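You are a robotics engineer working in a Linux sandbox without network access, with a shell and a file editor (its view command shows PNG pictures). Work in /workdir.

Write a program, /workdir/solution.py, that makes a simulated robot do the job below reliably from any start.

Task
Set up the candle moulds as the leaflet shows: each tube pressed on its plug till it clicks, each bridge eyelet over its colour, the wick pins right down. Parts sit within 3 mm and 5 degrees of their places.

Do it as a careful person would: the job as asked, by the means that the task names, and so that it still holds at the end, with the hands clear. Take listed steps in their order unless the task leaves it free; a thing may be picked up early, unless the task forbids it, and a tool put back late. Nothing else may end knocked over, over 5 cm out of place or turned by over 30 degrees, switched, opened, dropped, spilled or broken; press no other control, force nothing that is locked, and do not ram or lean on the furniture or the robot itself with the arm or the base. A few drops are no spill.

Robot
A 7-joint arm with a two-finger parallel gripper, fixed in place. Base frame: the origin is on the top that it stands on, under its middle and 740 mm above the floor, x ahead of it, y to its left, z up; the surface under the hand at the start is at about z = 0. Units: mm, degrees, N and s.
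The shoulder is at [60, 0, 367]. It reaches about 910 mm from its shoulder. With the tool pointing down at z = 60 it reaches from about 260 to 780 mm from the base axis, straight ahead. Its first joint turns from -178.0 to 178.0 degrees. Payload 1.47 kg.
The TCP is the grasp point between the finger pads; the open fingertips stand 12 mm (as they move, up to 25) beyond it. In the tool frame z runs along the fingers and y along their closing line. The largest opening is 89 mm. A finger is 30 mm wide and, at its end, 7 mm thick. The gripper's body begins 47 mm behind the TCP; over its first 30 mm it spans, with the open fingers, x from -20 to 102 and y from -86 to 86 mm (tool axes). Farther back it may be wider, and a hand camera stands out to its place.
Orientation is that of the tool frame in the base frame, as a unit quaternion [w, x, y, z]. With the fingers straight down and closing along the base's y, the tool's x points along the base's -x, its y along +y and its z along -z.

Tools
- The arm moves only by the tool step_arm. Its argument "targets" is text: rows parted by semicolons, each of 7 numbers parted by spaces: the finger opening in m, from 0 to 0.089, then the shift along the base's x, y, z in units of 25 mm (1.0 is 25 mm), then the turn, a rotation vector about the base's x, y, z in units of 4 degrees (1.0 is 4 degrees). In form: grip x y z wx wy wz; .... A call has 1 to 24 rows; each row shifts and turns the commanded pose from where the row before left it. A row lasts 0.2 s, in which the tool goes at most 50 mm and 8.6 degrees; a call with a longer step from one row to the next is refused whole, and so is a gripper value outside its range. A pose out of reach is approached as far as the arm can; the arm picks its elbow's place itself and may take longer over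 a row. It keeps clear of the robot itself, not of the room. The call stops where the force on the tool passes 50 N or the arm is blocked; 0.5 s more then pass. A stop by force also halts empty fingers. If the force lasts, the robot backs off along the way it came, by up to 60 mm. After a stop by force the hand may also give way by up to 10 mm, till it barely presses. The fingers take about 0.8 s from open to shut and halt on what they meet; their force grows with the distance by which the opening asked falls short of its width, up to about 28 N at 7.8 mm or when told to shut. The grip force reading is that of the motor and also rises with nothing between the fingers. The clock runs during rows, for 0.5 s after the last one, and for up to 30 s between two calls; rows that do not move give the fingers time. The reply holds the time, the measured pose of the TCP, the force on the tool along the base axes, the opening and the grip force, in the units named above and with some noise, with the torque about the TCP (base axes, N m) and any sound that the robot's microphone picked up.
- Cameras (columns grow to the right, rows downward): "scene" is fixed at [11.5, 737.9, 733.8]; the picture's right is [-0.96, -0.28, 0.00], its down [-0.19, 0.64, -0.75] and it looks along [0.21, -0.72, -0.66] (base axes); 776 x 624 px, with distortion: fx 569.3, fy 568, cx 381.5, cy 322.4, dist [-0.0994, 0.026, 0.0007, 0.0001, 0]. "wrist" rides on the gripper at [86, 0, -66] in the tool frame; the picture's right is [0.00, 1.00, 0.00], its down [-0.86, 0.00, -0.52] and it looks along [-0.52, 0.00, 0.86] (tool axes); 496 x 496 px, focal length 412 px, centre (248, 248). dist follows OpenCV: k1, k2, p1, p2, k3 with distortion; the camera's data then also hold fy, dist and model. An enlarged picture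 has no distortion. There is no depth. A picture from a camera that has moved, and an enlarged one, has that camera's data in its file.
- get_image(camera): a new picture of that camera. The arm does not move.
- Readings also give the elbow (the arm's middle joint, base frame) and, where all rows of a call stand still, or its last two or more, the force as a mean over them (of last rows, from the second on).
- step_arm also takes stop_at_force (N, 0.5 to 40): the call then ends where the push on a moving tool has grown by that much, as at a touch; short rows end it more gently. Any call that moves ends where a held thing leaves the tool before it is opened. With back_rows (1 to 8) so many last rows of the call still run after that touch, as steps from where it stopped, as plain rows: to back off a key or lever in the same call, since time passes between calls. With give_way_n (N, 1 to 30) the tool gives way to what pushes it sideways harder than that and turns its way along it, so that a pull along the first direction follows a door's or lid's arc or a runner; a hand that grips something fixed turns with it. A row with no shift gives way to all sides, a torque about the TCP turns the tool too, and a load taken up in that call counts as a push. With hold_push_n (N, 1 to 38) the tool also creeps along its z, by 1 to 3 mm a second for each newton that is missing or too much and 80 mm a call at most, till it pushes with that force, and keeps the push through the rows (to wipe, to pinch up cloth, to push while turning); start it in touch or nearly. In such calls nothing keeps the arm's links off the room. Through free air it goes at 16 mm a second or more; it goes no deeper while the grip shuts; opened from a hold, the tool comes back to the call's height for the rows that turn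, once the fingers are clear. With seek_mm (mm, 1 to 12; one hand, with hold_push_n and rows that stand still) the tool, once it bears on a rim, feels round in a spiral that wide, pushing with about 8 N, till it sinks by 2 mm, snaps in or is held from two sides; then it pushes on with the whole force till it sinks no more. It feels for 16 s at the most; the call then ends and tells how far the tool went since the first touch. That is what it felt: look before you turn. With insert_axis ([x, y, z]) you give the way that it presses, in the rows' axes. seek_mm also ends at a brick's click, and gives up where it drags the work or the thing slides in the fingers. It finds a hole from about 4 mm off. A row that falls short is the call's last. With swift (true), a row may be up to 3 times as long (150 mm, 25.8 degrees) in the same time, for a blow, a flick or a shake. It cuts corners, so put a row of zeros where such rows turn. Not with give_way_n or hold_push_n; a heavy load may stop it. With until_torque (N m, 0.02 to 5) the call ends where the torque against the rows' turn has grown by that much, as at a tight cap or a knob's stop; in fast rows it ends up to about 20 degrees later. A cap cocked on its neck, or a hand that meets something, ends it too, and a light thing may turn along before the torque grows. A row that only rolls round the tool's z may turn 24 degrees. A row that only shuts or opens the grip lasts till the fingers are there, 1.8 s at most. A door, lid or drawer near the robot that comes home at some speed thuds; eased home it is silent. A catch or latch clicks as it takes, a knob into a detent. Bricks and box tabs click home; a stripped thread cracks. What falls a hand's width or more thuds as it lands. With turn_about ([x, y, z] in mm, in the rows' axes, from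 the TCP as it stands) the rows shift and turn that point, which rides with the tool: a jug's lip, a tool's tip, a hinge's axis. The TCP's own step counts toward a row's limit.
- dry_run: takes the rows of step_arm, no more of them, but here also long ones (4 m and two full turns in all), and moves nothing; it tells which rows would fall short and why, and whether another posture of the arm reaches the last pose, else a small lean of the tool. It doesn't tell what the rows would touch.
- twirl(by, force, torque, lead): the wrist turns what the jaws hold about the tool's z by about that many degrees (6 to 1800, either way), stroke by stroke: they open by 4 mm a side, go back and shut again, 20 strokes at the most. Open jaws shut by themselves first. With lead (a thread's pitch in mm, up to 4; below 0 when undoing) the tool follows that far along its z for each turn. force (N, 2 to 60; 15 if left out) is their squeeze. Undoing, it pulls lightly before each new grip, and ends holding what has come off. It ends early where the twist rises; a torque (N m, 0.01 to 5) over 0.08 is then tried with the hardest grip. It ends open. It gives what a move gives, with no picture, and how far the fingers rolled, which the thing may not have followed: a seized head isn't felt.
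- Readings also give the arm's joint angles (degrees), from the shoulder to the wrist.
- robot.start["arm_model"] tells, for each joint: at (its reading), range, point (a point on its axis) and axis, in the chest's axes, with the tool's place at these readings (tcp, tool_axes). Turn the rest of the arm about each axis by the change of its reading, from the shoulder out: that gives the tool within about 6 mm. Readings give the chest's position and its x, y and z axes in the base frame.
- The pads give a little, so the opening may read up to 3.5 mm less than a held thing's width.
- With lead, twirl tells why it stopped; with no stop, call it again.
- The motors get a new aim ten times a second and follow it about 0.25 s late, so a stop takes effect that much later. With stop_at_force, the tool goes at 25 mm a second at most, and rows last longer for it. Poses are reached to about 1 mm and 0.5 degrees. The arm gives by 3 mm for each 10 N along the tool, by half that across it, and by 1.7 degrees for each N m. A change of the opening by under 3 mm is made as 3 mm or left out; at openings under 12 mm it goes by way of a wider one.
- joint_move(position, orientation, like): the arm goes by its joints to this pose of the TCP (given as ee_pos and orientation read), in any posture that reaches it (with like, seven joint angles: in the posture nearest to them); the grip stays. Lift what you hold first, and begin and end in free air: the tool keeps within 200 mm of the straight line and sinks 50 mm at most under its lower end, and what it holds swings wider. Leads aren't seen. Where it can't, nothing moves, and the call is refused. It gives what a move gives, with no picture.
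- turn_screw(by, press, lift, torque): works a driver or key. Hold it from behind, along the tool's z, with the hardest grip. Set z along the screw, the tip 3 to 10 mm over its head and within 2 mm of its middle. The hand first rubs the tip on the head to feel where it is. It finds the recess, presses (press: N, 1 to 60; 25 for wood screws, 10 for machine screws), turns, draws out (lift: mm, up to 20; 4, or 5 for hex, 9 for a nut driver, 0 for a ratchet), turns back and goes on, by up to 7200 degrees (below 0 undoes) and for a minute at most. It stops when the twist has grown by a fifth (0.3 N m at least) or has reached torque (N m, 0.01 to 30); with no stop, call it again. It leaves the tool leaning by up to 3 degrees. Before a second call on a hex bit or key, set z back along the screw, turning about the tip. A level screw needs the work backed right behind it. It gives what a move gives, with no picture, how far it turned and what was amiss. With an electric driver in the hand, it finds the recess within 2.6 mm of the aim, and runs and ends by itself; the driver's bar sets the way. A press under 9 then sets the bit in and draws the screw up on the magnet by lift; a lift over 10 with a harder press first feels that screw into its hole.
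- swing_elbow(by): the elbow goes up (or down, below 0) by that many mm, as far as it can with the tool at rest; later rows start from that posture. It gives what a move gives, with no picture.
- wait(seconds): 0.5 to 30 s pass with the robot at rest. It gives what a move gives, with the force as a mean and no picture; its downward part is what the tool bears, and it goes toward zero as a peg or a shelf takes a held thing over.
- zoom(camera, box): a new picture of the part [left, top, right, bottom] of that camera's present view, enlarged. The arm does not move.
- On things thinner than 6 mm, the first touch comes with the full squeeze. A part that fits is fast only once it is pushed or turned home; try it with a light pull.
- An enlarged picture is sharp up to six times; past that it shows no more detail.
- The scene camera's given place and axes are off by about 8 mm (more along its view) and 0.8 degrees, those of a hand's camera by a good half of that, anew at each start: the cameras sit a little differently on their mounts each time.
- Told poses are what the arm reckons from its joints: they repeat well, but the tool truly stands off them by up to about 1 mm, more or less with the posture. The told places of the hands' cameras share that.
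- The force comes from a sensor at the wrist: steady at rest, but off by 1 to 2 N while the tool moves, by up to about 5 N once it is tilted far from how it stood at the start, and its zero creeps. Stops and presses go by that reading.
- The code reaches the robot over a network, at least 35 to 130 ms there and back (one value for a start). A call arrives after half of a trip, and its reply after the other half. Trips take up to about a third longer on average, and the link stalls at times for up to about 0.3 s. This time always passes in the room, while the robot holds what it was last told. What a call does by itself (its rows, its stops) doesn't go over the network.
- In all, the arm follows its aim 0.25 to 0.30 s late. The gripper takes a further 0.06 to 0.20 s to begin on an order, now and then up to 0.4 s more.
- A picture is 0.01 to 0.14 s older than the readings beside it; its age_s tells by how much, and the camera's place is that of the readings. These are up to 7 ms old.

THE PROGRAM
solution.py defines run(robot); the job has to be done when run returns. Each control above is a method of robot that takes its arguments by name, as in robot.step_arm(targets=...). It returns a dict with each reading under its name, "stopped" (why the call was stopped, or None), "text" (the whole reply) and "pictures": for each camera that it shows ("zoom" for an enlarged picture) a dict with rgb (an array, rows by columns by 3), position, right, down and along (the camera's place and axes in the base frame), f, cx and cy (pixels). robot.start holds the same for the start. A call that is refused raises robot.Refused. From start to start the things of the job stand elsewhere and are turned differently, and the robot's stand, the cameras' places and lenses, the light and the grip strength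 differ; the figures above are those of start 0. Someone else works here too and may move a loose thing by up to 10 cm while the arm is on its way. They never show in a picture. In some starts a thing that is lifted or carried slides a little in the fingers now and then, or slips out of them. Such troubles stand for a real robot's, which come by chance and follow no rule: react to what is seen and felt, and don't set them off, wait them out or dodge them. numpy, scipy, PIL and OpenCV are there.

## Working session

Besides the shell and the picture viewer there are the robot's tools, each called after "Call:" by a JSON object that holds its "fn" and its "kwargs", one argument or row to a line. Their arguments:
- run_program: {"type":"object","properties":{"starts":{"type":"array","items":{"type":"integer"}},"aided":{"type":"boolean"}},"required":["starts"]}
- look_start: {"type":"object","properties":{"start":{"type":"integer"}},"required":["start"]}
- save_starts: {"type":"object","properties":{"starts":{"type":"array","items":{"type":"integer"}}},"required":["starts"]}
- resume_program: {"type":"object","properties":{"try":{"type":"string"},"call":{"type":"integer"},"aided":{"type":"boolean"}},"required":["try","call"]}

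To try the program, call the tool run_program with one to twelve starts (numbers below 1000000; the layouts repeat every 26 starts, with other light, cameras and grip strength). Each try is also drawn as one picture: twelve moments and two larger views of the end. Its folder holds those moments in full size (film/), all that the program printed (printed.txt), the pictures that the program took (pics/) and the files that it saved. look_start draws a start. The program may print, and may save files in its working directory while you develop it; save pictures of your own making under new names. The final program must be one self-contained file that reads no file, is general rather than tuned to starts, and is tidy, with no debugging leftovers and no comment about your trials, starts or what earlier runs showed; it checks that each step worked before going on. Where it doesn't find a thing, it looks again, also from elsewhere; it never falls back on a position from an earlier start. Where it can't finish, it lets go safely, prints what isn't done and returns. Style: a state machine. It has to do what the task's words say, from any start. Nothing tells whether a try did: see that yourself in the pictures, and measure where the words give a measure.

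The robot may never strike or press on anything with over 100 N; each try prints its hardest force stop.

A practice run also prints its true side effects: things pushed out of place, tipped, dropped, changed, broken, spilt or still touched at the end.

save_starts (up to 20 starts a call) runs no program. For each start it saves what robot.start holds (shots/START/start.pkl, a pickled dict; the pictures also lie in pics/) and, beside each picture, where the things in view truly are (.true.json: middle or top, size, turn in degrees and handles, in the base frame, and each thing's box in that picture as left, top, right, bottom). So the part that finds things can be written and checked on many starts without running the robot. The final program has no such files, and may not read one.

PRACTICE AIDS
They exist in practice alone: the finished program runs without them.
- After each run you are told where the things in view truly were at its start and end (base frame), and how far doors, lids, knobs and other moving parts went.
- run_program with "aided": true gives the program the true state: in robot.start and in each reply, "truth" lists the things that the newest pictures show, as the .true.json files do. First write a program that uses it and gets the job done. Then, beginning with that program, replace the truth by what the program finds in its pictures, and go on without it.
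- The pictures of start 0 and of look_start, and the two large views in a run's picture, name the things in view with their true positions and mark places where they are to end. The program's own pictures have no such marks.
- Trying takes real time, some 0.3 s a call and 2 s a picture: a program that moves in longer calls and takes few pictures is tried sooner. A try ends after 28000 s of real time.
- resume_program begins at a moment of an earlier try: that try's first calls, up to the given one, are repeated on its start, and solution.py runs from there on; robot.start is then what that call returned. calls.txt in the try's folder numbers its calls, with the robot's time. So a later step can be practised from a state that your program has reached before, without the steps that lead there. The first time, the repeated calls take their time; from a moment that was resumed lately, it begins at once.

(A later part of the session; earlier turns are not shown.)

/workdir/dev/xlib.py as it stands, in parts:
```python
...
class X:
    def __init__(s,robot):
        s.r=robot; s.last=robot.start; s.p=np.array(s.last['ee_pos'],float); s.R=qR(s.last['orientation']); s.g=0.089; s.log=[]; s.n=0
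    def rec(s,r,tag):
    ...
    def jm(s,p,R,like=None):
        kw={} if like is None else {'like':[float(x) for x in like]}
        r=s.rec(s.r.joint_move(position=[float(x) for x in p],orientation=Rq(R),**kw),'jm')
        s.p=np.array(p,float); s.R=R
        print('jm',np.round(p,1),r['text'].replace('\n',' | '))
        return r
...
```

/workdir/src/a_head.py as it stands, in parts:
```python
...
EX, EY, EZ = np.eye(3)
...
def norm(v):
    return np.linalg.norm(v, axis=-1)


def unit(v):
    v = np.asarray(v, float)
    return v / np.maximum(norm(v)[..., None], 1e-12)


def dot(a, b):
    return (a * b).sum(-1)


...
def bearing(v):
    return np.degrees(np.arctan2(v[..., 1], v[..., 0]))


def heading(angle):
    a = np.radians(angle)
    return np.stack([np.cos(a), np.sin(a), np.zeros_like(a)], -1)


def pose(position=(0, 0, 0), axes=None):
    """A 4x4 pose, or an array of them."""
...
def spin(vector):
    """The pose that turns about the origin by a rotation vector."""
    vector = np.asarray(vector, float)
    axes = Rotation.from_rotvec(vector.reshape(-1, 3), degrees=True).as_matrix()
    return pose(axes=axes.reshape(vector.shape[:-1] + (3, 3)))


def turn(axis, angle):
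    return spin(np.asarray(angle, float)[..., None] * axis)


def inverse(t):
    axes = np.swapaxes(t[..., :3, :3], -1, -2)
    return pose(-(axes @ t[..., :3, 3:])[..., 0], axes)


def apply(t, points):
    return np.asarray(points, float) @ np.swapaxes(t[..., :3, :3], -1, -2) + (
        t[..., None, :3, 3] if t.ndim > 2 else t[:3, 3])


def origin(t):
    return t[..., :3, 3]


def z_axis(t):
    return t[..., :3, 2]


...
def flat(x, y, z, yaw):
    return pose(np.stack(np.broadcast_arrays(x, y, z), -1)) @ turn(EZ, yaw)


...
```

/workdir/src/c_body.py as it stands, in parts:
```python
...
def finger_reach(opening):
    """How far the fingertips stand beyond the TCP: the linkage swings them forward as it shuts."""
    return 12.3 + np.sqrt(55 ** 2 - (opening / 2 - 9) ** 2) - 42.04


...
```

Call:
{"fn": "run_program", "kwargs": {
  "starts": [4],
  "aided": true
}}

```text
start 4: the program ran to its end; ended at 65 s after 87 calls; force stops 0; side effects: none; picture: runs/006_start4/film.png
truly, at the start (base frame, mm): candle mould stand middle [480.0, 97.0, 62.0], turned -51.0 degrees; red mould plug middle [549.0, 252.0, 19.0], turned -137.0 degrees; wick pin middle [264.0, -124.0, 63.0], turned -135.0 degrees; yellow mould plug middle [601.0, 197.0, 19.0], turned -137.0 degrees; wick pin middle [222.0, -166.0, 63.0], turned -135.0 degrees; teal mould plug middle [654.0, 121.0, 19.0], turned -31.0 degrees; wick pin middle [179.0, -209.0, 63.0], turned -135.0 degrees; pin bridge middle [173.0, -117.0, 21.0], turned -135.0 degrees; slim mould tube middle [590.0, 323.0, 24.0], turned -81.0 degrees; middle mould tube middle [650.0, 258.0, 28.0], turned 179.0 degrees; stout mould tube middle [717.0, 204.0, 43.0], turned -137.0 degrees; leaflet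 middle [638.0, -133.0, 133.0], turned -132.0 degrees; pin board middle [198.0, -141.0, 27.0], turned -135.0 degrees
truly, at the end (base frame, mm): candle mould stand middle [480.0, 97.0, 62.0], turned -51.0 degrees; red mould plug middle [549.0, 252.0, 19.0], turned -137.0 degrees; wick pin middle [264.0, -124.0, 63.0], turned -135.0 degrees; yellow mould plug middle [601.0, 197.0, 19.0], turned -137.0 degrees; wick pin middle [222.0, -166.0, 63.0], turned -135.0 degrees; teal mould plug middle [654.0, 121.0, 19.0], turned -31.0 degrees; wick pin middle [179.0, -209.0, 63.0], turned -135.0 degrees; pin bridge middle [173.0, -117.0, 21.0], turned -135.0 degrees; slim mould tube middle [590.0, 323.0, 24.0], turned -81.0 degrees; middle mould tube middle [650.0, 258.0, 28.0], turned 179.0 degrees; stout mould tube middle [717.0, 204.0, 43.0], turned -137.0 degrees; tube board middle [637.0, 224.0, 4.0], turned -137.0 degrees
.2] [ -12.3  -48.7   -5.3  167.   161.   -45.4 -140. ] [-7.6, -49.3, -6.8, 167.6, 157.9, -46.5, -134.6] dq 166.0 dt 4.5 
jm [ 187.1 -148.6  248.9] [187.1, -148.9, 248.7] [  3.9 -30.  -27.7 156.1 150.2 -51.1 -92. ] [5.8, -30.6, -29.2, 156.3, 149.3, -51.6, -90.9] dq 43.0 dt 1.9 
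refused [ 232.87322648 -102.86        248.88355468] [ -82.19328436  -30.28740072   27.77596462  155.83220075 -150.61117681
  -49.68480473  104.        ] it found no way there; nothing moved
jm [ 272.6 -188.4  219.5] [272.7, -188.6, 219.8] [-44.  -19.1   2.1 153.7   1.5  55.4   2. ] [-45.0, -19.2, 2.8, 153.7, 2.1, 55.4, 1.3] dq 148.0 dt 4.0 
jm [ 307.2 -124.   228. ] [307.4, -124.0, 227.5] [-25.5 -31.1  -1.2 162.9  -0.8  48.3 -26. ] [-25.5, -30.9, -1.3, 162.7, -0.8, 48.4, -26.2] dq 27.0 dt 1.6 
jm [ 335.9 -195.9  195.9] [335.8, -196.0, 196.0] [-42.3   6.4   4.9 131.3   2.9  67.2   6. ] [-42.1, 6.5, 4.7, 131.1, 3.1, 67.4, 6.0] dq 37.0 dt 1.7 
jm [333.9 -65.3 204.3] [333.4, -65.2, 204.1] [ -8.5 -13.6   4.7 152.3 -15.2  56.8 -34. ] [-8.3, -13.7, 4.4, 152.4, -15.2, 56.7, -34.3] dq 40.0 dt 1.7 
jm [400 100 330] [399.7, 100.3, 330.5] [ 15.2 -22.4   1.  138.5   0.4  63.9  16. ] [14.6, -22.6, 1.6, 138.6, 0.7, 63.9, 15.5] dq 50.0 dt 2.2 
jm [593.6 302.8 186.6] [593.2, 303.6, 186.1] [ 33.   39.1  -0.4  84.5 -10.3  60.6 118. ] [34.4, 39.1, -2.2, 84.8, -9.1, 60.2, 117.4] dq 103.0 dt 2.8 
jm [635.5 339.6 180.6] [636.0, 340.1, 180.1] [31.4 48.4 -1.3 70.   1.1 61.6 10. ] [30.6, 48.6, -0.2, 69.8, 0.4, 61.6, 10.1] dq 107.0 dt 3.2 
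jm [581.6 370.7 180.6] [581.5, 369.9, 180.6] [ 34.4  41.9   1.3  81.3  -1.1  56.8 -64. ] [32.4, 41.9, 4.0, 81.5, -3.0, 56.7, -62.9] dq 74.0 dt 2.5 
jm [330 350 200] [330.2, 349.9, 199.9] [ 55.4   5.8  -3.1 132.9   0.5  41.3  82. ] [55.7, 5.8, -3.4, 133.0, 0.5, 41.1, 82.0] dq 145.0 dt 3.9 
go [330. 350.  70.] [330.0, 349.7, 69.9] [54.5, 25.2, -1.9, 134.1, 2.3, 20.7, 80.6] [-0.1, -0.1, 0.3] 88.8 0.0 53.7
go [330. 350.  70.] [330.1, 349.7, 70.4] [104.7, 39.0, -37.6, 128.7, -32.2, 32.1, 131.4] [0.1, 0.3, -0.1] 88.8 0.0 55.7
go [330. 350.  70.] [329.7, 350.4, 70.6] [63.6, 50.5, -11.7, 89.2, 4.5, 80.8, 80.4] [-0.2, -0.9, 0.5] 88.8 0.0 58.1
go [330. 350. 220.] [330.0, 349.4, 220.3] [64.3, 35.3, -12.8, 88.0, 1.7, 96.9, 80.6] [0.1, -0.9, 0.2] 88.8 0.1 59.9
go [450. 250. 220.] [449.9, 249.4, 220.2] [44.2, 7.1, -11.6, 127.6, 1.4, 45.3, -8.2] [0.2, -0.2, 0.3] 88.8 0.0 62.9
go [300. 350. 200.] [299.7, 349.8, 200.1] [55.5, 2.9, 0.1, 136.5, -0.1, 40.8, 15.7] [0.2, -0.2, 0.3] 88.8 0.0 64.9
```

```bash
cd /workdir; R=runs/006_start4; cut -c1-200 $R/printed.txt | head -8; python3 - <<'E'
import pickle,cv2,numpy as np
log=pickle.load(open('/workdir/runs/006_start4/log.pkl','rb'))
ims={}
for i,(tag,r,last) in enumerate(log):
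    if r.get('pictures'):
        c=list(r['pictures'].values())[0]; im=c['rgb'][:,:,::-1].copy(); cv2.putText(im,str(i),(3,16),0,.6,(0,255,255)); ims[i]=im; print(i,tag,end='; ')
k=[i for i in ims if log[i][0] in('bridge','pin','tube')]
sel=[k[j] for j in (0,1,2,3,8,10,13,14,16,17,22,23)]
cv2.imwrite('/workdir/tmp/a.png',np.vstack([np.hstack([ims[i] for i in sel[j:j+4]]) for j in (0,4,8)]))
E
```

```text
jm [380   0 380] [380.3, -0.1, 380.5] [ -0.  -31.2   0.  136.9   0.   74.3   0. ] [-1.0, -31.4, 0.9, 137.0, 0.4, 74.1, -0.3] dq 150.0 dt 3.7 
jm [543.8  97.  304.5] [544.3, 97.0, 304.7] [ 21.5  -0.7  -9.4 124.5  -3.   46.5  14. ] [17.7, -0.6, -5.6, 124.3, -3.1, 46.7, 14.1] dq 31.0 dt 1.6 
jm [480.    7.2 255. ] [480.1, 7.1, 254.4] [-12.9  -4.1  13.8 134.    1.3  50.   90. ] [-7.1, -4.0, 7.9, 134.1, 0.8, 49.7, 90.6] dq 76.0 dt 2.7 
jm [463.1 143.4 267.2] [463.0, 143.7, 267.1] [  22.5   -3.    -7.3  130.9   11.9   53.5 -102. ] [7.1, -3.0, 8.0, 130.8, 13.0, 53.8, -102.9] dq 193.0 dt 4.8 
jm [454.9 126.9 229.1] [455.2, 127.3, 228.8] [ 32.7  -3.4  -2.8 142.  -45.7  45.4 114. ] [22.3, -3.4, 7.6, 142.2, -45.3, 44.7, 113.7] dq 217.0 dt 5.5 
jm [578.9 214.8 266.2] [579.3, 214.7, 266.5] [ 23.9  27.8   0.4  88.2  -4.7  73.1 -24. ] [22.8, 28.0, 1.8, 87.9, -5.5, 73.4, -23.4] dq 138.0 dt 3.8 
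jm [ 191.  -106.7  253.4] [190.2, -106.9, 253.2] [ -12.3  -48.7   -5.3  167.   161.   -45.4 -140. ] [-7.6, -49.3, -6.8, 167.6, 157.9, -46.5, -134.6] dq 166.0 dt 4.5 
jm [ 187.1 -148.6  248.9] [187.1, -148.9, 248.7] [  3.9 -30.  -27.7 156.1 150.2 -51.1 -92. ] [5.8, -30.6, -29.2, 156.3, 149.3, -51.6, -90.9] dq 43.0 dt 1.9 
2 stand; 3 stand; 4 stand; 5 stand; 6 post; 7 post; 9 stand; 10 stand; 11 stand; 12 stand; 13 post; 14 post; 16 stand; 17 stand; 18 stand; 19 stand; 20 post; 21 post; 23 stand; 24 stand; 25 stand; 26 stand; 27 post; 28 post; 30 stand; 31 stand; 32 stand; 33 stand; 34 post; 35 post; 37 bridge; 38 bridge; 39 bridge; 40 bridge; 42 bridge; 43 bridge; 44 bridge; 45 bridge; 47 bridge; 48 bridge; 49 bridge; 50 bridge; 52 pin; 53 pin; 54 pin; 56 pin; 57 pin; 58 pin; 60 pin; 61 pin; 62 pin; 65 tube; 66 tube; 67 tube; 68 plug; 70 tube; 71 tube; 72 tube; 73 plug; 75 tube; 76 tube; 77 tube; 78 plug; 
```

View /workdir/tmp/a.png

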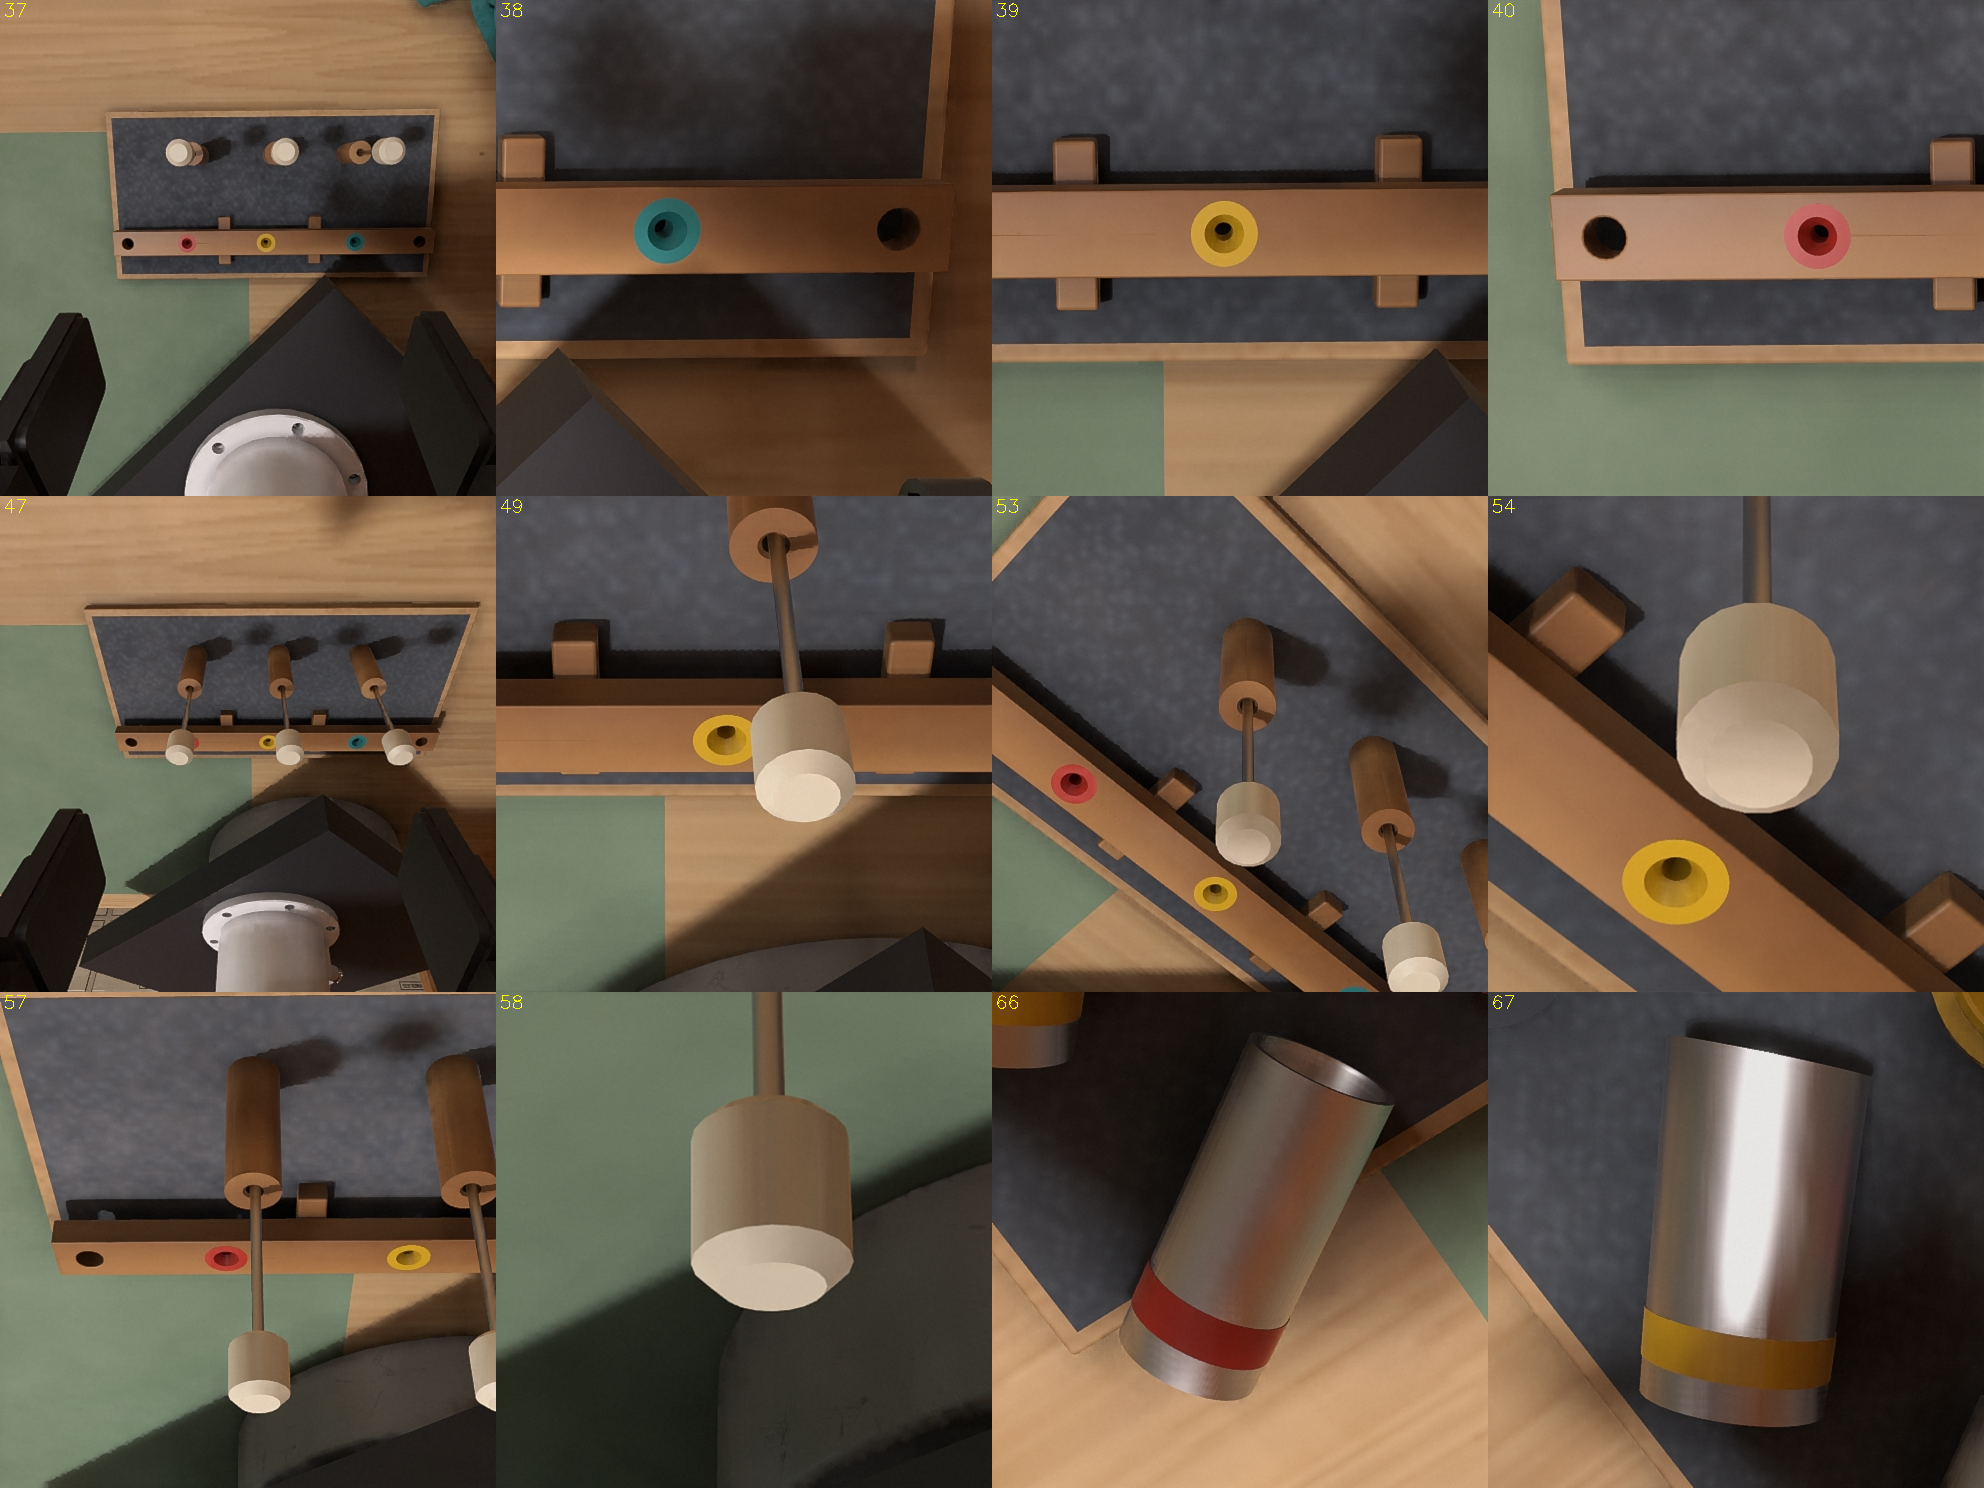

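```bash
cd /workdir; cat > src/d_solids.py <<'E'

# ---------------------------------------------------------------- solids and the parts' shapes


class Solid:
    """A box, or a cylinder round its z axis."""

    def __init__(self, frame, half, is_round):
        self.frame, self.half, self.is_round = frame, np.array(half, float), is_round
        self.back = inverse(frame)

    def placed(self, t, grow=0.0):
        return Solid(t @ self.frame, self.half + grow, self.is_round)

    def distance(self, points):
        p = np.abs(points @ self.back[:3, :3].T + self.back[:3, 3])
        x, y, z = (p[..., i] - self.half[i] for i in range(3))
        if self.is_round:
            x = y = np.hypot(p[..., 0], p[..., 1]) - self.half[0]
            outside = np.hypot(np.maximum(x, 0), np.maximum(z, 0))
        else:
            outside = np.sqrt(np.maximum(x, 0) ** 2 + np.maximum(y, 0) ** 2 + np.maximum(z, 0) ** 2)
        return outside + np.minimum(np.maximum(np.maximum(x, y), z), 0)

    def crossing(self, start, end):
        """At what share of the way from start to end a line enters; inf where it misses."""
        a = start @ self.back[:3, :3].T + self.back[:3, 3]
        d = (end - start) @ self.back[:3, :3].T + 1e-9
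        near, far = (-self.half - a) / d, (self.half - a) / d
        enter, leave = np.minimum(near, far).max(-1), np.maximum(near, far).min(-1)
        if self.is_round:
            dd, ad = dot(d[..., :2], d[..., :2]), dot(a[..., :2], d[..., :2])
            square = ad ** 2 - dd * (dot(a[..., :2], a[..., :2]) - self.half[0] ** 2)
            root = np.sqrt(np.maximum(square, 0))
            enter, leave = np.maximum(enter, (-ad - root) / dd), np.minimum(leave, (-ad + root) / dd)
        return np.where((enter < leave) & (leave > 0) & (enter < 1), enter, np.inf)


def box(x, y, z):
    spans = np.array([x, y, z], float)
    return Solid(pose(spans.mean(1)), np.abs(spans[:, 1] - spans[:, 0]) / 2, False)


def cylinder(radius, low, high, x=0.0, y=0.0):
    return Solid(pose((x, y, (low + high) / 2)), (radius, radius, (high - low) / 2), True)


def hidden(solids, eye, points):
    out = np.zeros(np.broadcast_shapes(np.shape(eye), points.shape)[:-1], bool)
    for solid in solids:
        out |= np.isfinite(solid.crossing(eye, points))
    return out


def box_edges(solid):
    edges = []
    for corner in itertools.product((-1, 1), repeat=3):
        for i in range(3):
            if corner[i] < 0:
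                edges.append(apply(solid.frame, solid.half * [corner, np.where(np.arange(3) == i, 1, corner)]))
    return edges


class Shape:
    """What a thing fills, and the edges by which it is seen.

    rings are circles (x, z, radius) round the z direction, barrels are cylinders (x, radius, low, high)
    seen by their outline, and lines are straight edges.
    """

    def __init__(self, solids, rings=(), barrels=(), lines=(), spacing=2.5):
        self.solids, self.rings, self.barrels, self.lines, self.spacing = solids, rings, barrels, lines, spacing
        self.cores = [solid.placed(np.eye(4), -0.15) for solid in solids]

    def curves(self, eye):
        """Points and tangents of each edge, for an eye given in the shape's own frame."""
        for x, z, radius in self.rings:
            spokes = heading(np.linspace(0, 360, max(20, int(6.3 * radius / self.spacing)), endpoint=False))
            yield [x, 0, z] + radius * spokes, np.cross(EZ, spokes)
        lines = list(self.lines)
        for x, radius, low, high in self.barrels:
            to_eye = eye[:2] - [x, 0]
            if norm(to_eye) > 1.3 * radius:
                for side in (-1, 1):
                    spoke = radius * heading(bearing(to_eye) + side * np.degrees(np.arccos(radius / norm(to_eye))))
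                    lines.append((spoke + [x, 0, low], spoke + [x, 0, high]))
        for a, b in np.array(lines, float):
            count = int(np.clip(norm(b - a) / self.spacing, 2, 60))
            yield a + (np.arange(count)[:, None] + 0.5) / count * (b - a), np.tile(unit(b - a), (count, 1))

    def edges(self, eye):
        """The points and tangents of the edges that the shape itself does not hide, and their curves' numbers."""
        points, tangents = zip(*self.curves(eye))
        numbers = np.repeat(np.arange(len(points)), [len(p) for p in points])
        points, tangents = np.vstack(points), np.vstack(tangents)
        shown = ~hidden(self.cores, eye, points) & (norm(np.cross(tangents, unit(points - eye))) > 0.3)
        return points[shown], tangents[shown], numbers[shown]

E
cat > src/f_vision.py <<'E'

# ---------------------------------------------------------------- pictures

CAMERA_IN_TOOL = pose((86.3, 0, -66.5), np.array([[0, -0.856, -0.517], [1, 0, 0], [0, -0.517, 0.856]]))


def finger_solids(opening):
    """What the fingers hide, in the tool frame."""
    face, tip = opening / 2, finger_reach(opening)
    return [box((-x, x), (side * (face - 0.7), side * (face + thick)), (tip + low, tip + high))
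            for side in (-1, 1) for x, thick, low, high in ((17, 8.5, -14, 0.8), (17, 15, -42, -10), (17, 45, -75, -36))]


class View:
    """A picture with the camera that took it; mount is the correction of the camera's told pose."""

    def __init__(self, picture, mount=None, screens=()):
        self.rgb = np.asarray(picture["rgb"])[..., :3].astype(np.float32)
        axes = np.stack([picture["right"], picture["down"], picture["along"]], -1)
        self.told = pose(picture["position"], Rotation.from_matrix(axes).as_matrix())
        self.f, self.middle = picture["f"], np.array([picture["cx"], picture["cy"]]) - 0.5
        self.size = np.array(self.rgb.shape[1::-1])
        self.screens = list(screens)
        self.cache = {}
        self.remount(np.eye(4) if mount is None else mount)

    def remount(self, mount):
        self.pose = self.told @ mount
        self.eye = origin(self.pose)

    def depth(self, points):
        return (points - self.eye) @ z_axis(self.pose)

    def project(self, points):
        p = (points - self.eye) @ self.pose[:3, :3]
        return self.middle + self.f * p[..., :2] / np.maximum(p[..., 2:], 1e-3)

    def rays(self, pixels):
        slopes = (np.asarray(pixels, float) - self.middle) / self.f
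        return slopes @ self.pose[:3, :2].T + z_axis(self.pose)

    def at_height(self, pixels, z):
        rays = self.rays(pixels)
        return self.eye + rays * ((z - self.eye[2]) / np.minimum(rays[..., 2], -1e-3))[..., None]

    def shows(self, points, blockers=(), border=2):
        pixels = self.project(points)
        inside = ((pixels > border) & (pixels < self.size - 1 - border)).all(-1)
        inside[inside] = ~hidden(self.screens + list(blockers), self.eye, points[inside])
        return inside

    def tones(self, blur):
        """The picture's log brightness and two log colour ratios, blurred."""
        blur = round(blur, 1)
        if blur not in self.cache:
            r, g, b = np.moveaxis(np.log(cv2.GaussianBlur(self.rgb, (0, 0), blur) + 8), -1, 0)
            self.cache[blur] = np.dstack([(r + g + b) / 3, r - g, b - g])
        return self.cache[blur]


def sample(image, pixels):
    rows = np.asarray(pixels, np.float32).reshape(-1, 2)
    count, width = len(rows), 1024
    rows = np.vstack([rows, np.zeros((width - count % width, 2), np.float32)]).reshape(-1, width, 2)
    values = cv2.remap(image, np.clip(rows, -9, 9999), None, cv2.INTER_LINEAR, borderMode=cv2.BORDER_REPLICATE)
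    return values.reshape(-1, *image.shape[2:])[:count].reshape(pixels.shape[:-1] + image.shape[2:])


# ---------------------------------------------------------------- fitting a shape's edges to pictures

HALF_SCAN = 16


class Scan:
    """How strong the picture's edges are along short lines across a shape's expected edges."""

    def __init__(self, view, shape, at, reach, blockers):
        points, tangents, numbers = shape.edges(apply(inverse(at), view.eye))
        shown = view.shows(apply(at, points), blockers, border=6)
        self.view, self.own, self.numbers = view, points[shown], numbers[shown]
        self.points = apply(at, self.own)
        self.count = len(self.points)
        if self.count == 0:
            return
        self.pixels = view.project(self.points)
        tangents = unit(view.project(self.points + 0.1 * tangents[shown] @ at[:3, :3].T) - self.pixels)
        self.normals = tangents[:, ::-1] * [-1, 1]
        self.per_mm = view.f / np.median(view.depth(self.points))
        self.step = max(0.6, reach * self.per_mm / HALF_SCAN)
        across = np.arange(-HALF_SCAN - 1, HALF_SCAN + 2)[:, None, None] * self.step * self.normals[:, None, None]
        beside = np.linspace(-1, 1, 5)[:, None] * max(2.0, 0.6 * self.per_mm) * tangents[:, None, None]
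        tones = sample(view.tones(max(0.8, 0.6 * self.step)), self.pixels[:, None, None] + across + beside).mean(2)
        slope = (tones[:, 2:] - tones[:, :-2]) * [1, 0.8, 0.6]
        self.strength = norm(slope)
        self.noise = 0.012 + 1.5 * np.percentile(self.strength, 35)

    def support(self, width):
        """For each place on each line, how well an edge there agrees with the picture."""
        s = self.strength
        peaks = (s >= ndimage.maximum_filter1d(s, 3, axis=1)) * s ** 2 / (s ** 2 + (1.5 * self.noise) ** 2)
        peaks *= 0.6 + 0.4 * s / s.max(1, keepdims=True).clip(1e-6)
        peaks[:, [0, -1]] = 0
        places = np.arange(s.shape[1])
        spread = np.exp(-0.5 * ((places[:, None] - places) / width) ** 2)
        support = (peaks[:, :, None] * spread).max(1)
        support[:, [0, -1]] = support.mean(1, keepdims=True) * 0.5
        return support

    def nearest(self, width):
        """The offset (pixels) of the best edge near the middle of each line, and how far it is trusted."""
        s = self.strength
        inner, before, after = s[:, 1:-1], s[:, :-2], s[:, 2:]
        offsets = np.arange(1 - HALF_SCAN, HALF_SCAN) + np.clip(
            0.5 * (after - before) / np.maximum(2 * inner - before - after, 1e-9), -0.5, 0.5)
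        offsets = offsets * self.step
        trust = ((inner >= before) & (inner > after)) * inner ** 2 / (inner ** 2 + (1.5 * self.noise) ** 2)
        best = (trust * np.sqrt(inner) * np.exp(-0.5 * (offsets / width) ** 2)).argmax(1)
        rows = np.arange(self.count)
        return offsets[rows, best], trust[rows, best]

    def slopes(self, frame):
        """Pixels across each edge for a shift (mm) and a turn (degrees) of the shape in a frame's axes."""
        view = self.view
        across = self.normals @ view.pose[:3, :2].T * view.f
        across -= dot(self.normals, self.pixels - view.middle)[:, None] * z_axis(view.pose)
        across /= view.depth(self.points)[:, None]
        levers = np.radians(np.cross(self.points - origin(frame), across))
        return np.hstack([across @ frame[:3, :3], levers @ frame[:3, :3]])


def nudge(frame, change):
    """The motion that a shift and a turn in a frame's axes amount to."""
    return frame @ pose(change[:3]) @ spin(change[3:]) @ inverse(frame)


def search_edges(scans, frame, spread):
    """The change within about spread that lays the most expected edges on seen ones."""
    random = np.random.default_rng(0)
    slopes = [scan.slopes(frame) / scan.step for scan in scans]

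    def scores(changes, supports):
        total = 0
        for slope, support in zip(slopes, supports):
            places = np.clip(changes @ slope.T + HALF_SCAN + 0.5, 0, 2 * HALF_SCAN).astype(int)
            total = total + support[np.arange(len(support)), places].sum(1)
        return total / sum(map(len, slopes)) - 0.004 * ((changes / spread) ** 2).sum(1)

    changes = np.vstack([np.zeros(6), random.normal(size=(2500, 6)) * spread * random.uniform(0.4, 1.2, (2500, 1))])
    for width, keep, jitter in ((2.2, 40, 0.25), (1.6, 20, 0.12), (1.1, 8, 0.06), (0.9, 1, 0.0)):
        best = changes[np.argsort(-scores(changes, [scan.support(width) for scan in scans]))[:keep]]
        changes = np.vstack([best, np.repeat(best, 800 // keep, 0) + random.normal(size=(800, 6)) * spread * jitter])
    return best[0]


def edge_equations(scan, width):
    """Each edge point's offset from the seen edge (pixels), its weight, and whether it lies on one."""
    width = max(width * scan.per_mm, 1.0)
    offsets, trust = scan.nearest(width)
    weights = trust * np.exp(-0.5 * (offsets / width) ** 2) / (0.7 ** 2 + (0.12 * scan.per_mm) ** 2)
    return offsets, weights, (trust > 0.3) & (np.abs(offsets) < max(0.35 * scan.per_mm, 1.2))


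def fit(shape, at, views, spread, frame=None, blockers=(), reaches=(6.0, 2.5)):
    """Moves pose at till the shape's edges lie on those in the views; also gives the share that do.

    spread is how far it may be off: a shift and a turn along the axes of frame.
    """
    frame = pose(origin(at)) if frame is None else frame
    spread = np.maximum(np.array(spread, float), 1e-4)

    def scan_all(reach):
        scans = [Scan(view, shape, at, reach, blockers) for view in views]
        return [scan for scan in scans if scan.count >= 5]

    total = np.zeros(6)
    for reach in reaches:
        scans = scan_all(reach)
        if scans:
            change = search_edges(scans, frame, spread * reach / reaches[0])
            motion = nudge(frame, change)
            at, frame, total = motion @ at, motion @ frame, total + change
    agreement = 0.0
    for width in (0.6, 0.45, 0.3, 0.3, 0.2, 0.2):
        scans = scan_all(1.2)
        if not scans:
            break
        slopes = np.vstack([scan.slopes(frame) for scan in scans])
        offsets, weights, agrees = (np.concatenate(v) for v in zip(*(edge_equations(s, width) for s in scans)))
        normal = slopes.T @ (slopes * weights[:, None]) / 6 + np.diag(spread ** -2)
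        change = np.linalg.solve(normal, slopes.T @ (offsets * weights) / 6 - total / spread ** 2)
        motion = nudge(frame, change)
        at, frame, total, agreement = motion @ at, motion @ frame, total + change, agrees.mean()
    return at, agreement

E
cat > dev/dv.py <<'E'
import pickle,json,sys,os,glob,time
for _n in sorted(glob.glob('/workdir/src/*.py')): exec(compile(open(_n).read(),_n,'exec'))
np.set_printoptions(precision=2,suppress=True,linewidth=170)
def Tof(r):
    q=r['orientation']; return pose(r['ee_pos'],Rotation.from_quat([*q[1:],q[0]]).as_matrix())
def logviews(run):
    out={}
    for i,(tag,r,last) in enumerate(pickle.load(open(glob.glob(f'/workdir/runs/{run}*')[0]+'/log.pkl','rb'))):
        if r.get('pictures'):
            T=Tof(last); v=View(list(r['pictures'].values())[0],screens=[s.placed(T) for s in finger_solids(last['opening'])]); v.tag=tag; v.tool=T; v.opening=last['opening']; out[i]=v
    return out
def draw(v,items,scale=1,text='',gamma=.75):
    im=(255*(v.rgb[:,:,::-1]/255)**gamma).astype(np.uint8); im=cv2.resize(im,None,fx=scale,fy=scale,interpolation=cv2.INTER_CUBIC if scale>1 else cv2.INTER_AREA)
    for it in items:
        s=Scan(v,it[0],it[1],1.2,it[2] if len(it)>2 else ())
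        if s.count:
            ok=edge_equations(s,.2)[2]
            for p,o in zip(s.pixels,ok): cv2.circle(im,tuple(int(x*8) for x in (p+.5)*scale-.5),9,(0,255,0) if o else (255,0,255),-1,cv2.LINE_AA,3)
    cv2.putText(im,text,(3,14),0,.5,(0,255,255)); return im
def sheet(ims,cols=4,name='a'):
    h=max(i.shape[0] for i in ims); w=max(i.shape[1] for i in ims)
    ims=[np.pad(i,((0,h-i.shape[0]),(0,w-i.shape[1]),(0,0))) for i in ims]
    while len(ims)%cols: ims.append(ims[0]*0)
    cv2.imwrite(f'/workdir/tmp/{name}.png',np.vstack([np.hstack(ims[i:i+cols]) for i in range(0,len(ims),cols)]))
E
cat > tmp/g1.py <<'E'
exec(open('/workdir/dev/dv.py').read())
V=logviews('006')
v=V[2]; print(inverse(v.tool)@v.told)
# rectify the stand
S=flat(480,97,0,-51); ims=[]
for i,z in ((23,20),(9,20),(2,20)):
    X,Y=np.meshgrid(np.arange(-150,150,.25),np.arange(-55,55,.25))
    P=apply(S,np.stack([X,Y,X*0+z],-1)); im=np.zeros(X.shape+(3,),np.float32)
    for k in range(4):
        v=V[i+k]; m=v.shows(P); im[m]=sample(v.rgb,v.project(P))[m]
    im=(255*(im[:,:,::-1]/255)**.6).astype(np.uint8).copy()
    for x in range(-140,141,20): cv2.line(im,((x+150)*4,210),((x+150)*4,230),(0,255,0));cv2.putText(im,str(x),((x+150)*4,205),0,.4,(0,255,255))
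    for y in range(-50,51,10): cv2.line(im,(595,(y+55)*4),(605,(y+55)*4),(0,255,0))
    ims.append(im)
sheet(ims,1)
E
python3 tmp/g1.py
```

```text
[[ -0.    -0.86  -0.52  86.67]
 [  1.     0.    -0.     0.09]
 [  0.    -0.52   0.86 -67.04]
 [  0.     0.     0.     1.  ]]
```

View /workdir/tmp/a.png

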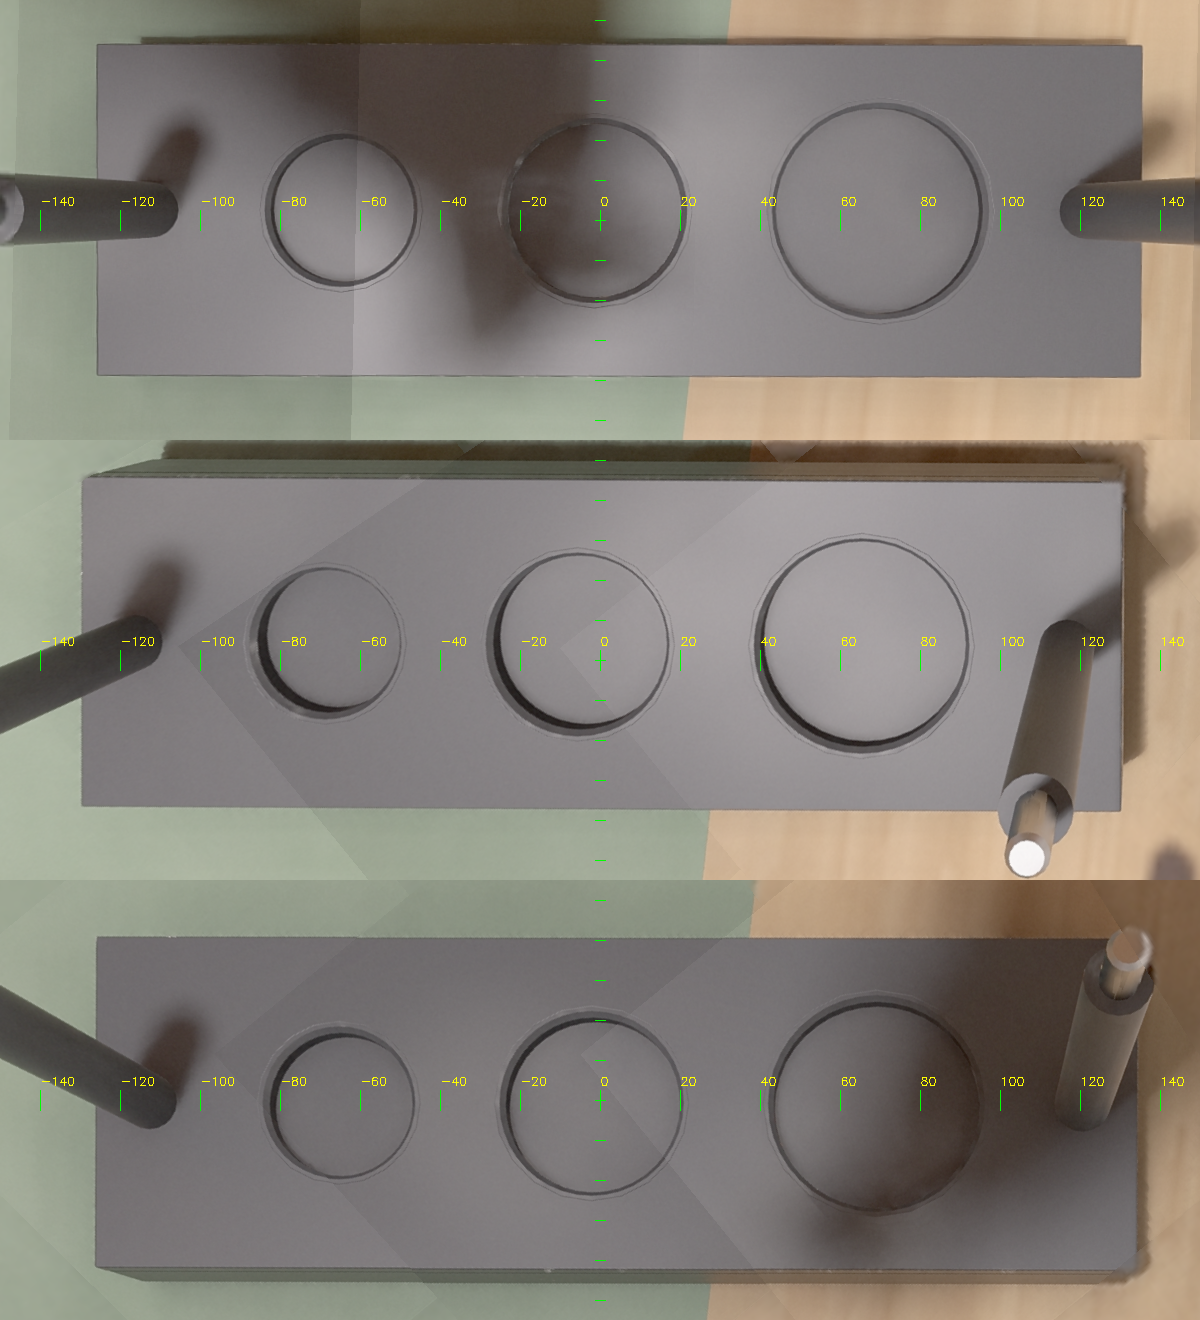

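```bash
cd /workdir; cat > src/e_shapes.py <<'E'

COLOURS = ("red", "yellow", "teal")
TUBE_RADIUS = dict(zip(COLOURS, (16.0, 20.0, 24.0)))
SEAT_X = dict(zip(COLOURS, (-70.0, -6.0, 66.0)))
STAND_TOP, SEAT_FLOOR, POST_X, POST_SHOULDER, POST_TOP = 18.0, 14.0, 118.0, 110.0, 124.0
FLANGE_TOP, PLUG_HEIGHT, TUBE_LENGTH, BAND = 12.0, 22.0, 70.0, (52.0, 62.0)
BRIDGE_THICKNESS, PIN_NECK, PIN_LENGTH = 10.0, 92.0, 110.0
BOARD_TOP = 8.0


def plug_shape(radius):
    flange, spigot = radius + 1.5, radius - 2.3
    return Shape([cylinder(flange, 0, FLANGE_TOP), cylinder(spigot, FLANGE_TOP, 20), cylinder(spigot - 1.5, 20, 22)],
                 rings=[(0, 0, flange), (0, FLANGE_TOP, flange), (0, FLANGE_TOP, spigot), (0, 20, spigot),
                        (0, PLUG_HEIGHT, spigot - 1.5)],
                 barrels=[(0, flange, 0, FLANGE_TOP), (0, spigot, FLANGE_TOP, 20)], spacing=2.0)


def tube_shape(radius):
    return Shape([cylinder(radius, 0, TUBE_LENGTH)],
                 rings=[(0, z, r) for z in (0, TUBE_LENGTH) for r in (radius, radius - 1.5)]
                 + [(0, z, radius) for z in BAND],
                 barrels=[(0, radius, 0, TUBE_LENGTH)], spacing=2.0)


def stand_shape():
    base = box((-132, 132), (-42, 42), (0, STAND_TOP))
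    posts = [(x, r, low, high) for x in (-POST_X, POST_X)
             for r, low, high in ((7.0, STAND_TOP, POST_SHOULDER), (4.0, POST_SHOULDER, POST_TOP - 1))]
    rings = [(SEAT_X[c], STAND_TOP, TUBE_RADIUS[c] + 3.3) for c in COLOURS]
    rings += [(x, z, r) for x in (-POST_X, POST_X) for z, r in ((POST_SHOULDER, 7.0), (POST_TOP, 3.0))]
    return Shape([base] + [cylinder(r, low, high, x) for x, r, low, high in posts], rings, posts,
                 [edge for edge in box_edges(base) if edge[:, 2].min() > 0])


def bridge_shape():
    bar = box((-130, 130), (-10, 10), (0, BRIDGE_THICKNESS))
    rings = [(SEAT_X[c], BRIDGE_THICKNESS, r) for c in COLOURS for r in (7.5, 4.5)]
    rings += [(x, z, 5.0) for x in (-POST_X, POST_X) for z in (0, BRIDGE_THICKNESS)]
    return Shape([bar], rings, lines=box_edges(bar))


def pin_shape():
    return Shape([cylinder(1.5, 0, PIN_NECK), cylinder(7.5, PIN_NECK + 2, 108), cylinder(5, 108, PIN_LENGTH)],
                 rings=[(0, PIN_NECK + 2, 7.5), (0, 108, 7.5), (0, PIN_LENGTH, 5)],
                 barrels=[(0, 1.5, 2, PIN_NECK), (0, 7.5, PIN_NECK + 2, 108)], spacing=1.5)


def leaflet_shape():
    """An A3 card that leans back (toward +y) from its lower edge on the x axis, on a flat foot."""
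    card = box((-210, 210), (0, 297), (-2, 0)).placed(turn(EX, 62))
    return Shape([card, box((-210, 210), (0, 193), (0, 2))], spacing=6,
                 lines=[edge for edge in box_edges(card) if (apply(turn(EX, -62), edge)[:, 2] > -1).all()])


PLUG = {c: plug_shape(TUBE_RADIUS[c]) for c in COLOURS}
TUBE = {c: tube_shape(TUBE_RADIUS[c]) for c in COLOURS}
STAND, BRIDGE, PIN, LEAFLET = stand_shape(), bridge_shape(), pin_shape(), leaflet_shape()

E
cat > dev/ba.py <<'E'
def ba(objs,iters=(1.2,1,.8,.6,.4,.3,.3,.2,.2,.2,.2),mount=np.eye(4),free_mount=True,free_geo=True,lens=False):
    # objs: dict(shape, at, views, spread)
    allv={id(v):v for o in objs for v in o['views']}
    keys=sorted({tuple(np.round(origin(v.tool),-1)) for v in allv.values()})
    shapes=list({id(o['shape']):o['shape'] for o in objs}.values())
    idx={};pri=[]
    def add(k,s): idx[k]=slice(len(pri),len(pri)+len(s)); pri.extend(s)
    add('m',[6]*3+[.8]*3 if free_mount else [1e-3]*6); add('lens',[.01,3,3] if lens else [1e-7]*3)
    for k in keys: add(k,[.3]*3+[.04]*3)
    for i,o in enumerate(objs): add(i,[max(x,1e-3) for x in o['spread']])
    g=1.5 if free_geo else 1e-4
    for s in shapes:
        s.rings=[list(r) for r in s.rings]; s.barrels=[list(b) for b in s.barrels]; s.lines=[np.array(l,float) for l in s.lines]
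        for j in range(len(s.rings)): add((id(s),'r',j),[g if len({r[0] for r in s.rings})>1 else 1e-4,g,g])
        for j in range(len(s.lines)): add((id(s),'l',j),[g]*3)
        for j in range(len(s.barrels)): add((id(s),'b',j),[g if s.barrels[j][0] else 1e-4,g])
    pri=np.array(pri);tot=np.zeros(len(pri)); dv={k:np.eye(4) for k in keys}
    for w in iters:
        A=[];b=[];W=[];ag=[]
        for i,o in enumerate(objs):
            s=o['shape']
            for v in o['views']:
                k=tuple(np.round(origin(v.tool),-1)); v.remount(mount@dv[k])
                sc=Scan(v,s,o['at'],max(1.2,2*w),o.get('blockers',()))
                if sc.count<5: continue
                off,wt,ok=edge_equations(sc,w); J=np.zeros((sc.count,len(pri)))
                J[:,idx['m']]=J[:,idx[k]]=-sc.slopes(v.pose); J[:,idx[i]]=sc.slopes(pose(origin(o['at'])))
                J[:,idx['lens']]=np.c_[dot(sc.normals,sc.pixels-v.middle),sc.normals*v.f/412]
                L=sc.slopes(o['at'])[:,:3]; nr,nl=len(s.rings),len(s.lines)
                for n,c in enumerate(sc.numbers):
                    if c<nr: J[n,idx[(id(s),'r',c)]]=L[n,0],L[n,2],L[n,:2]@unit(sc.own[n,:2]-[s.rings[c][0],0])
                    elif c<nr+nl: J[n,idx[(id(s),'l',c-nr)]]=L[n]
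                    else:
                        p=sc.own[n]; j=int(np.argmin([abs(norm(p[:2]-[B[0],0])-B[1])+10*(not B[2]<=p[2]<=B[3]) for B in s.barrels]))
                        J[n,idx[(id(s),'b',j)]]=L[n,0],L[n,:2]@unit(p[:2]-[s.barrels[j][0],0])
                A.append(J);b.append(off);W.append(wt/6);ag.append(ok)
        A=np.vstack(A);b=np.concatenate(b);W=np.concatenate(W)
        H=A.T@(A*W[:,None])+np.diag(pri**-2.); d=np.linalg.solve(H,A.T@(b*W)-tot/pri**2); tot+=d
        mount=mount@nudge(np.eye(4),d[idx['m']])
        for v in allv.values(): l=d[idx['lens']]; v.middle=v.middle+l[1:]*v.f/412; v.f*=1+l[0]
        for k in keys: dv[k]=dv[k]@nudge(np.eye(4),d[idx[k]])
        for i,o in enumerate(objs): o['at']=nudge(pose(origin(o['at'])),d[idx[i]])@o['at']
        for s in shapes:
            for j in range(len(s.rings)): s.rings[j]=list(np.array(s.rings[j])+d[idx[(id(s),'r',j)]])
            for j in range(len(s.lines)): s.lines[j]=s.lines[j]+d[idx[(id(s),'l',j)]]
            for j in range(len(s.barrels)): s.barrels[j][:2]=list(np.array(s.barrels[j][:2])+d[idx[(id(s),'b',j)]])
            s.cores=[x.placed(np.eye(4),-.8) for x in s.solids]
    sd=np.sqrt(np.diag(np.linalg.inv(H)))
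    print('agree',np.concatenate(ag).mean().round(2),'mount',tot[idx['m']],'sd',sd[idx['m']],'lens',tot[idx['lens']]*[100,1,1])
    print('pose noise rms',np.sqrt(np.mean([tot[idx[k]]**2 for k in keys],0)))
    for o in objs: print(o['name'],origin(o['at']),bearing(o['at'][:3,0]).round(2),z_axis(o['at']))
    if free_geo:
      for s in shapes:
        print([o['name'] for o in objs if o['shape'] is s][0],'rings',' '.join(str(np.array(r)) for r in s.rings),'barrels',' '.join(str(np.array(b[:2])) for b in s.barrels))
        if s.lines: print('   lines',' '.join(str(l.mean(0)) for l in s.lines))
    return mount
E
cat > tmp/g2.py <<'E'
exec(open('/workdir/dev/dv.py').read());exec(open('/workdir/dev/ba.py').read())
V=logviews('006'); S=flat(480,97,0,-51)
ims=[]
for i in (2,9,16,23,30):
    vs=[V[i+k] for k in range(1,6)]
    at,ag=fit(STAND,S,vs,[4,4,3,.4,.4,1],reaches=(10,4,2)); print(i,origin(at),Rotation.from_matrix(at[:3,:3]).as_euler('xyz',degrees=True),ag)
    if i in(9,23): ims+=[draw(v,[(STAND,at)]) for v in vs[:4]]
sheet(ims)
E
time python3 tmp/g2.py
```

```text
2 [481.26  94.44  -2.52] [  0.01  -0.26 -50.76] 0.8933500627352572
9 [476.96  96.85  -2.49] [ -0.39   0.02 -50.66] 0.857981220657277
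16 [480.93  99.57  -3.04] [ -0.13  -0.04 -50.84] 0.8873626373626373
23 [480.87  91.79  -1.06] [ -0.4   -0.14 -50.91] 0.9184652278177458
30 [480.78  94.37  -2.4 ] [  0.23  -0.07 -50.65] 0.8157524613220816
real	0m2.159s
user	0m3.217s
sys	0m0.383s
```

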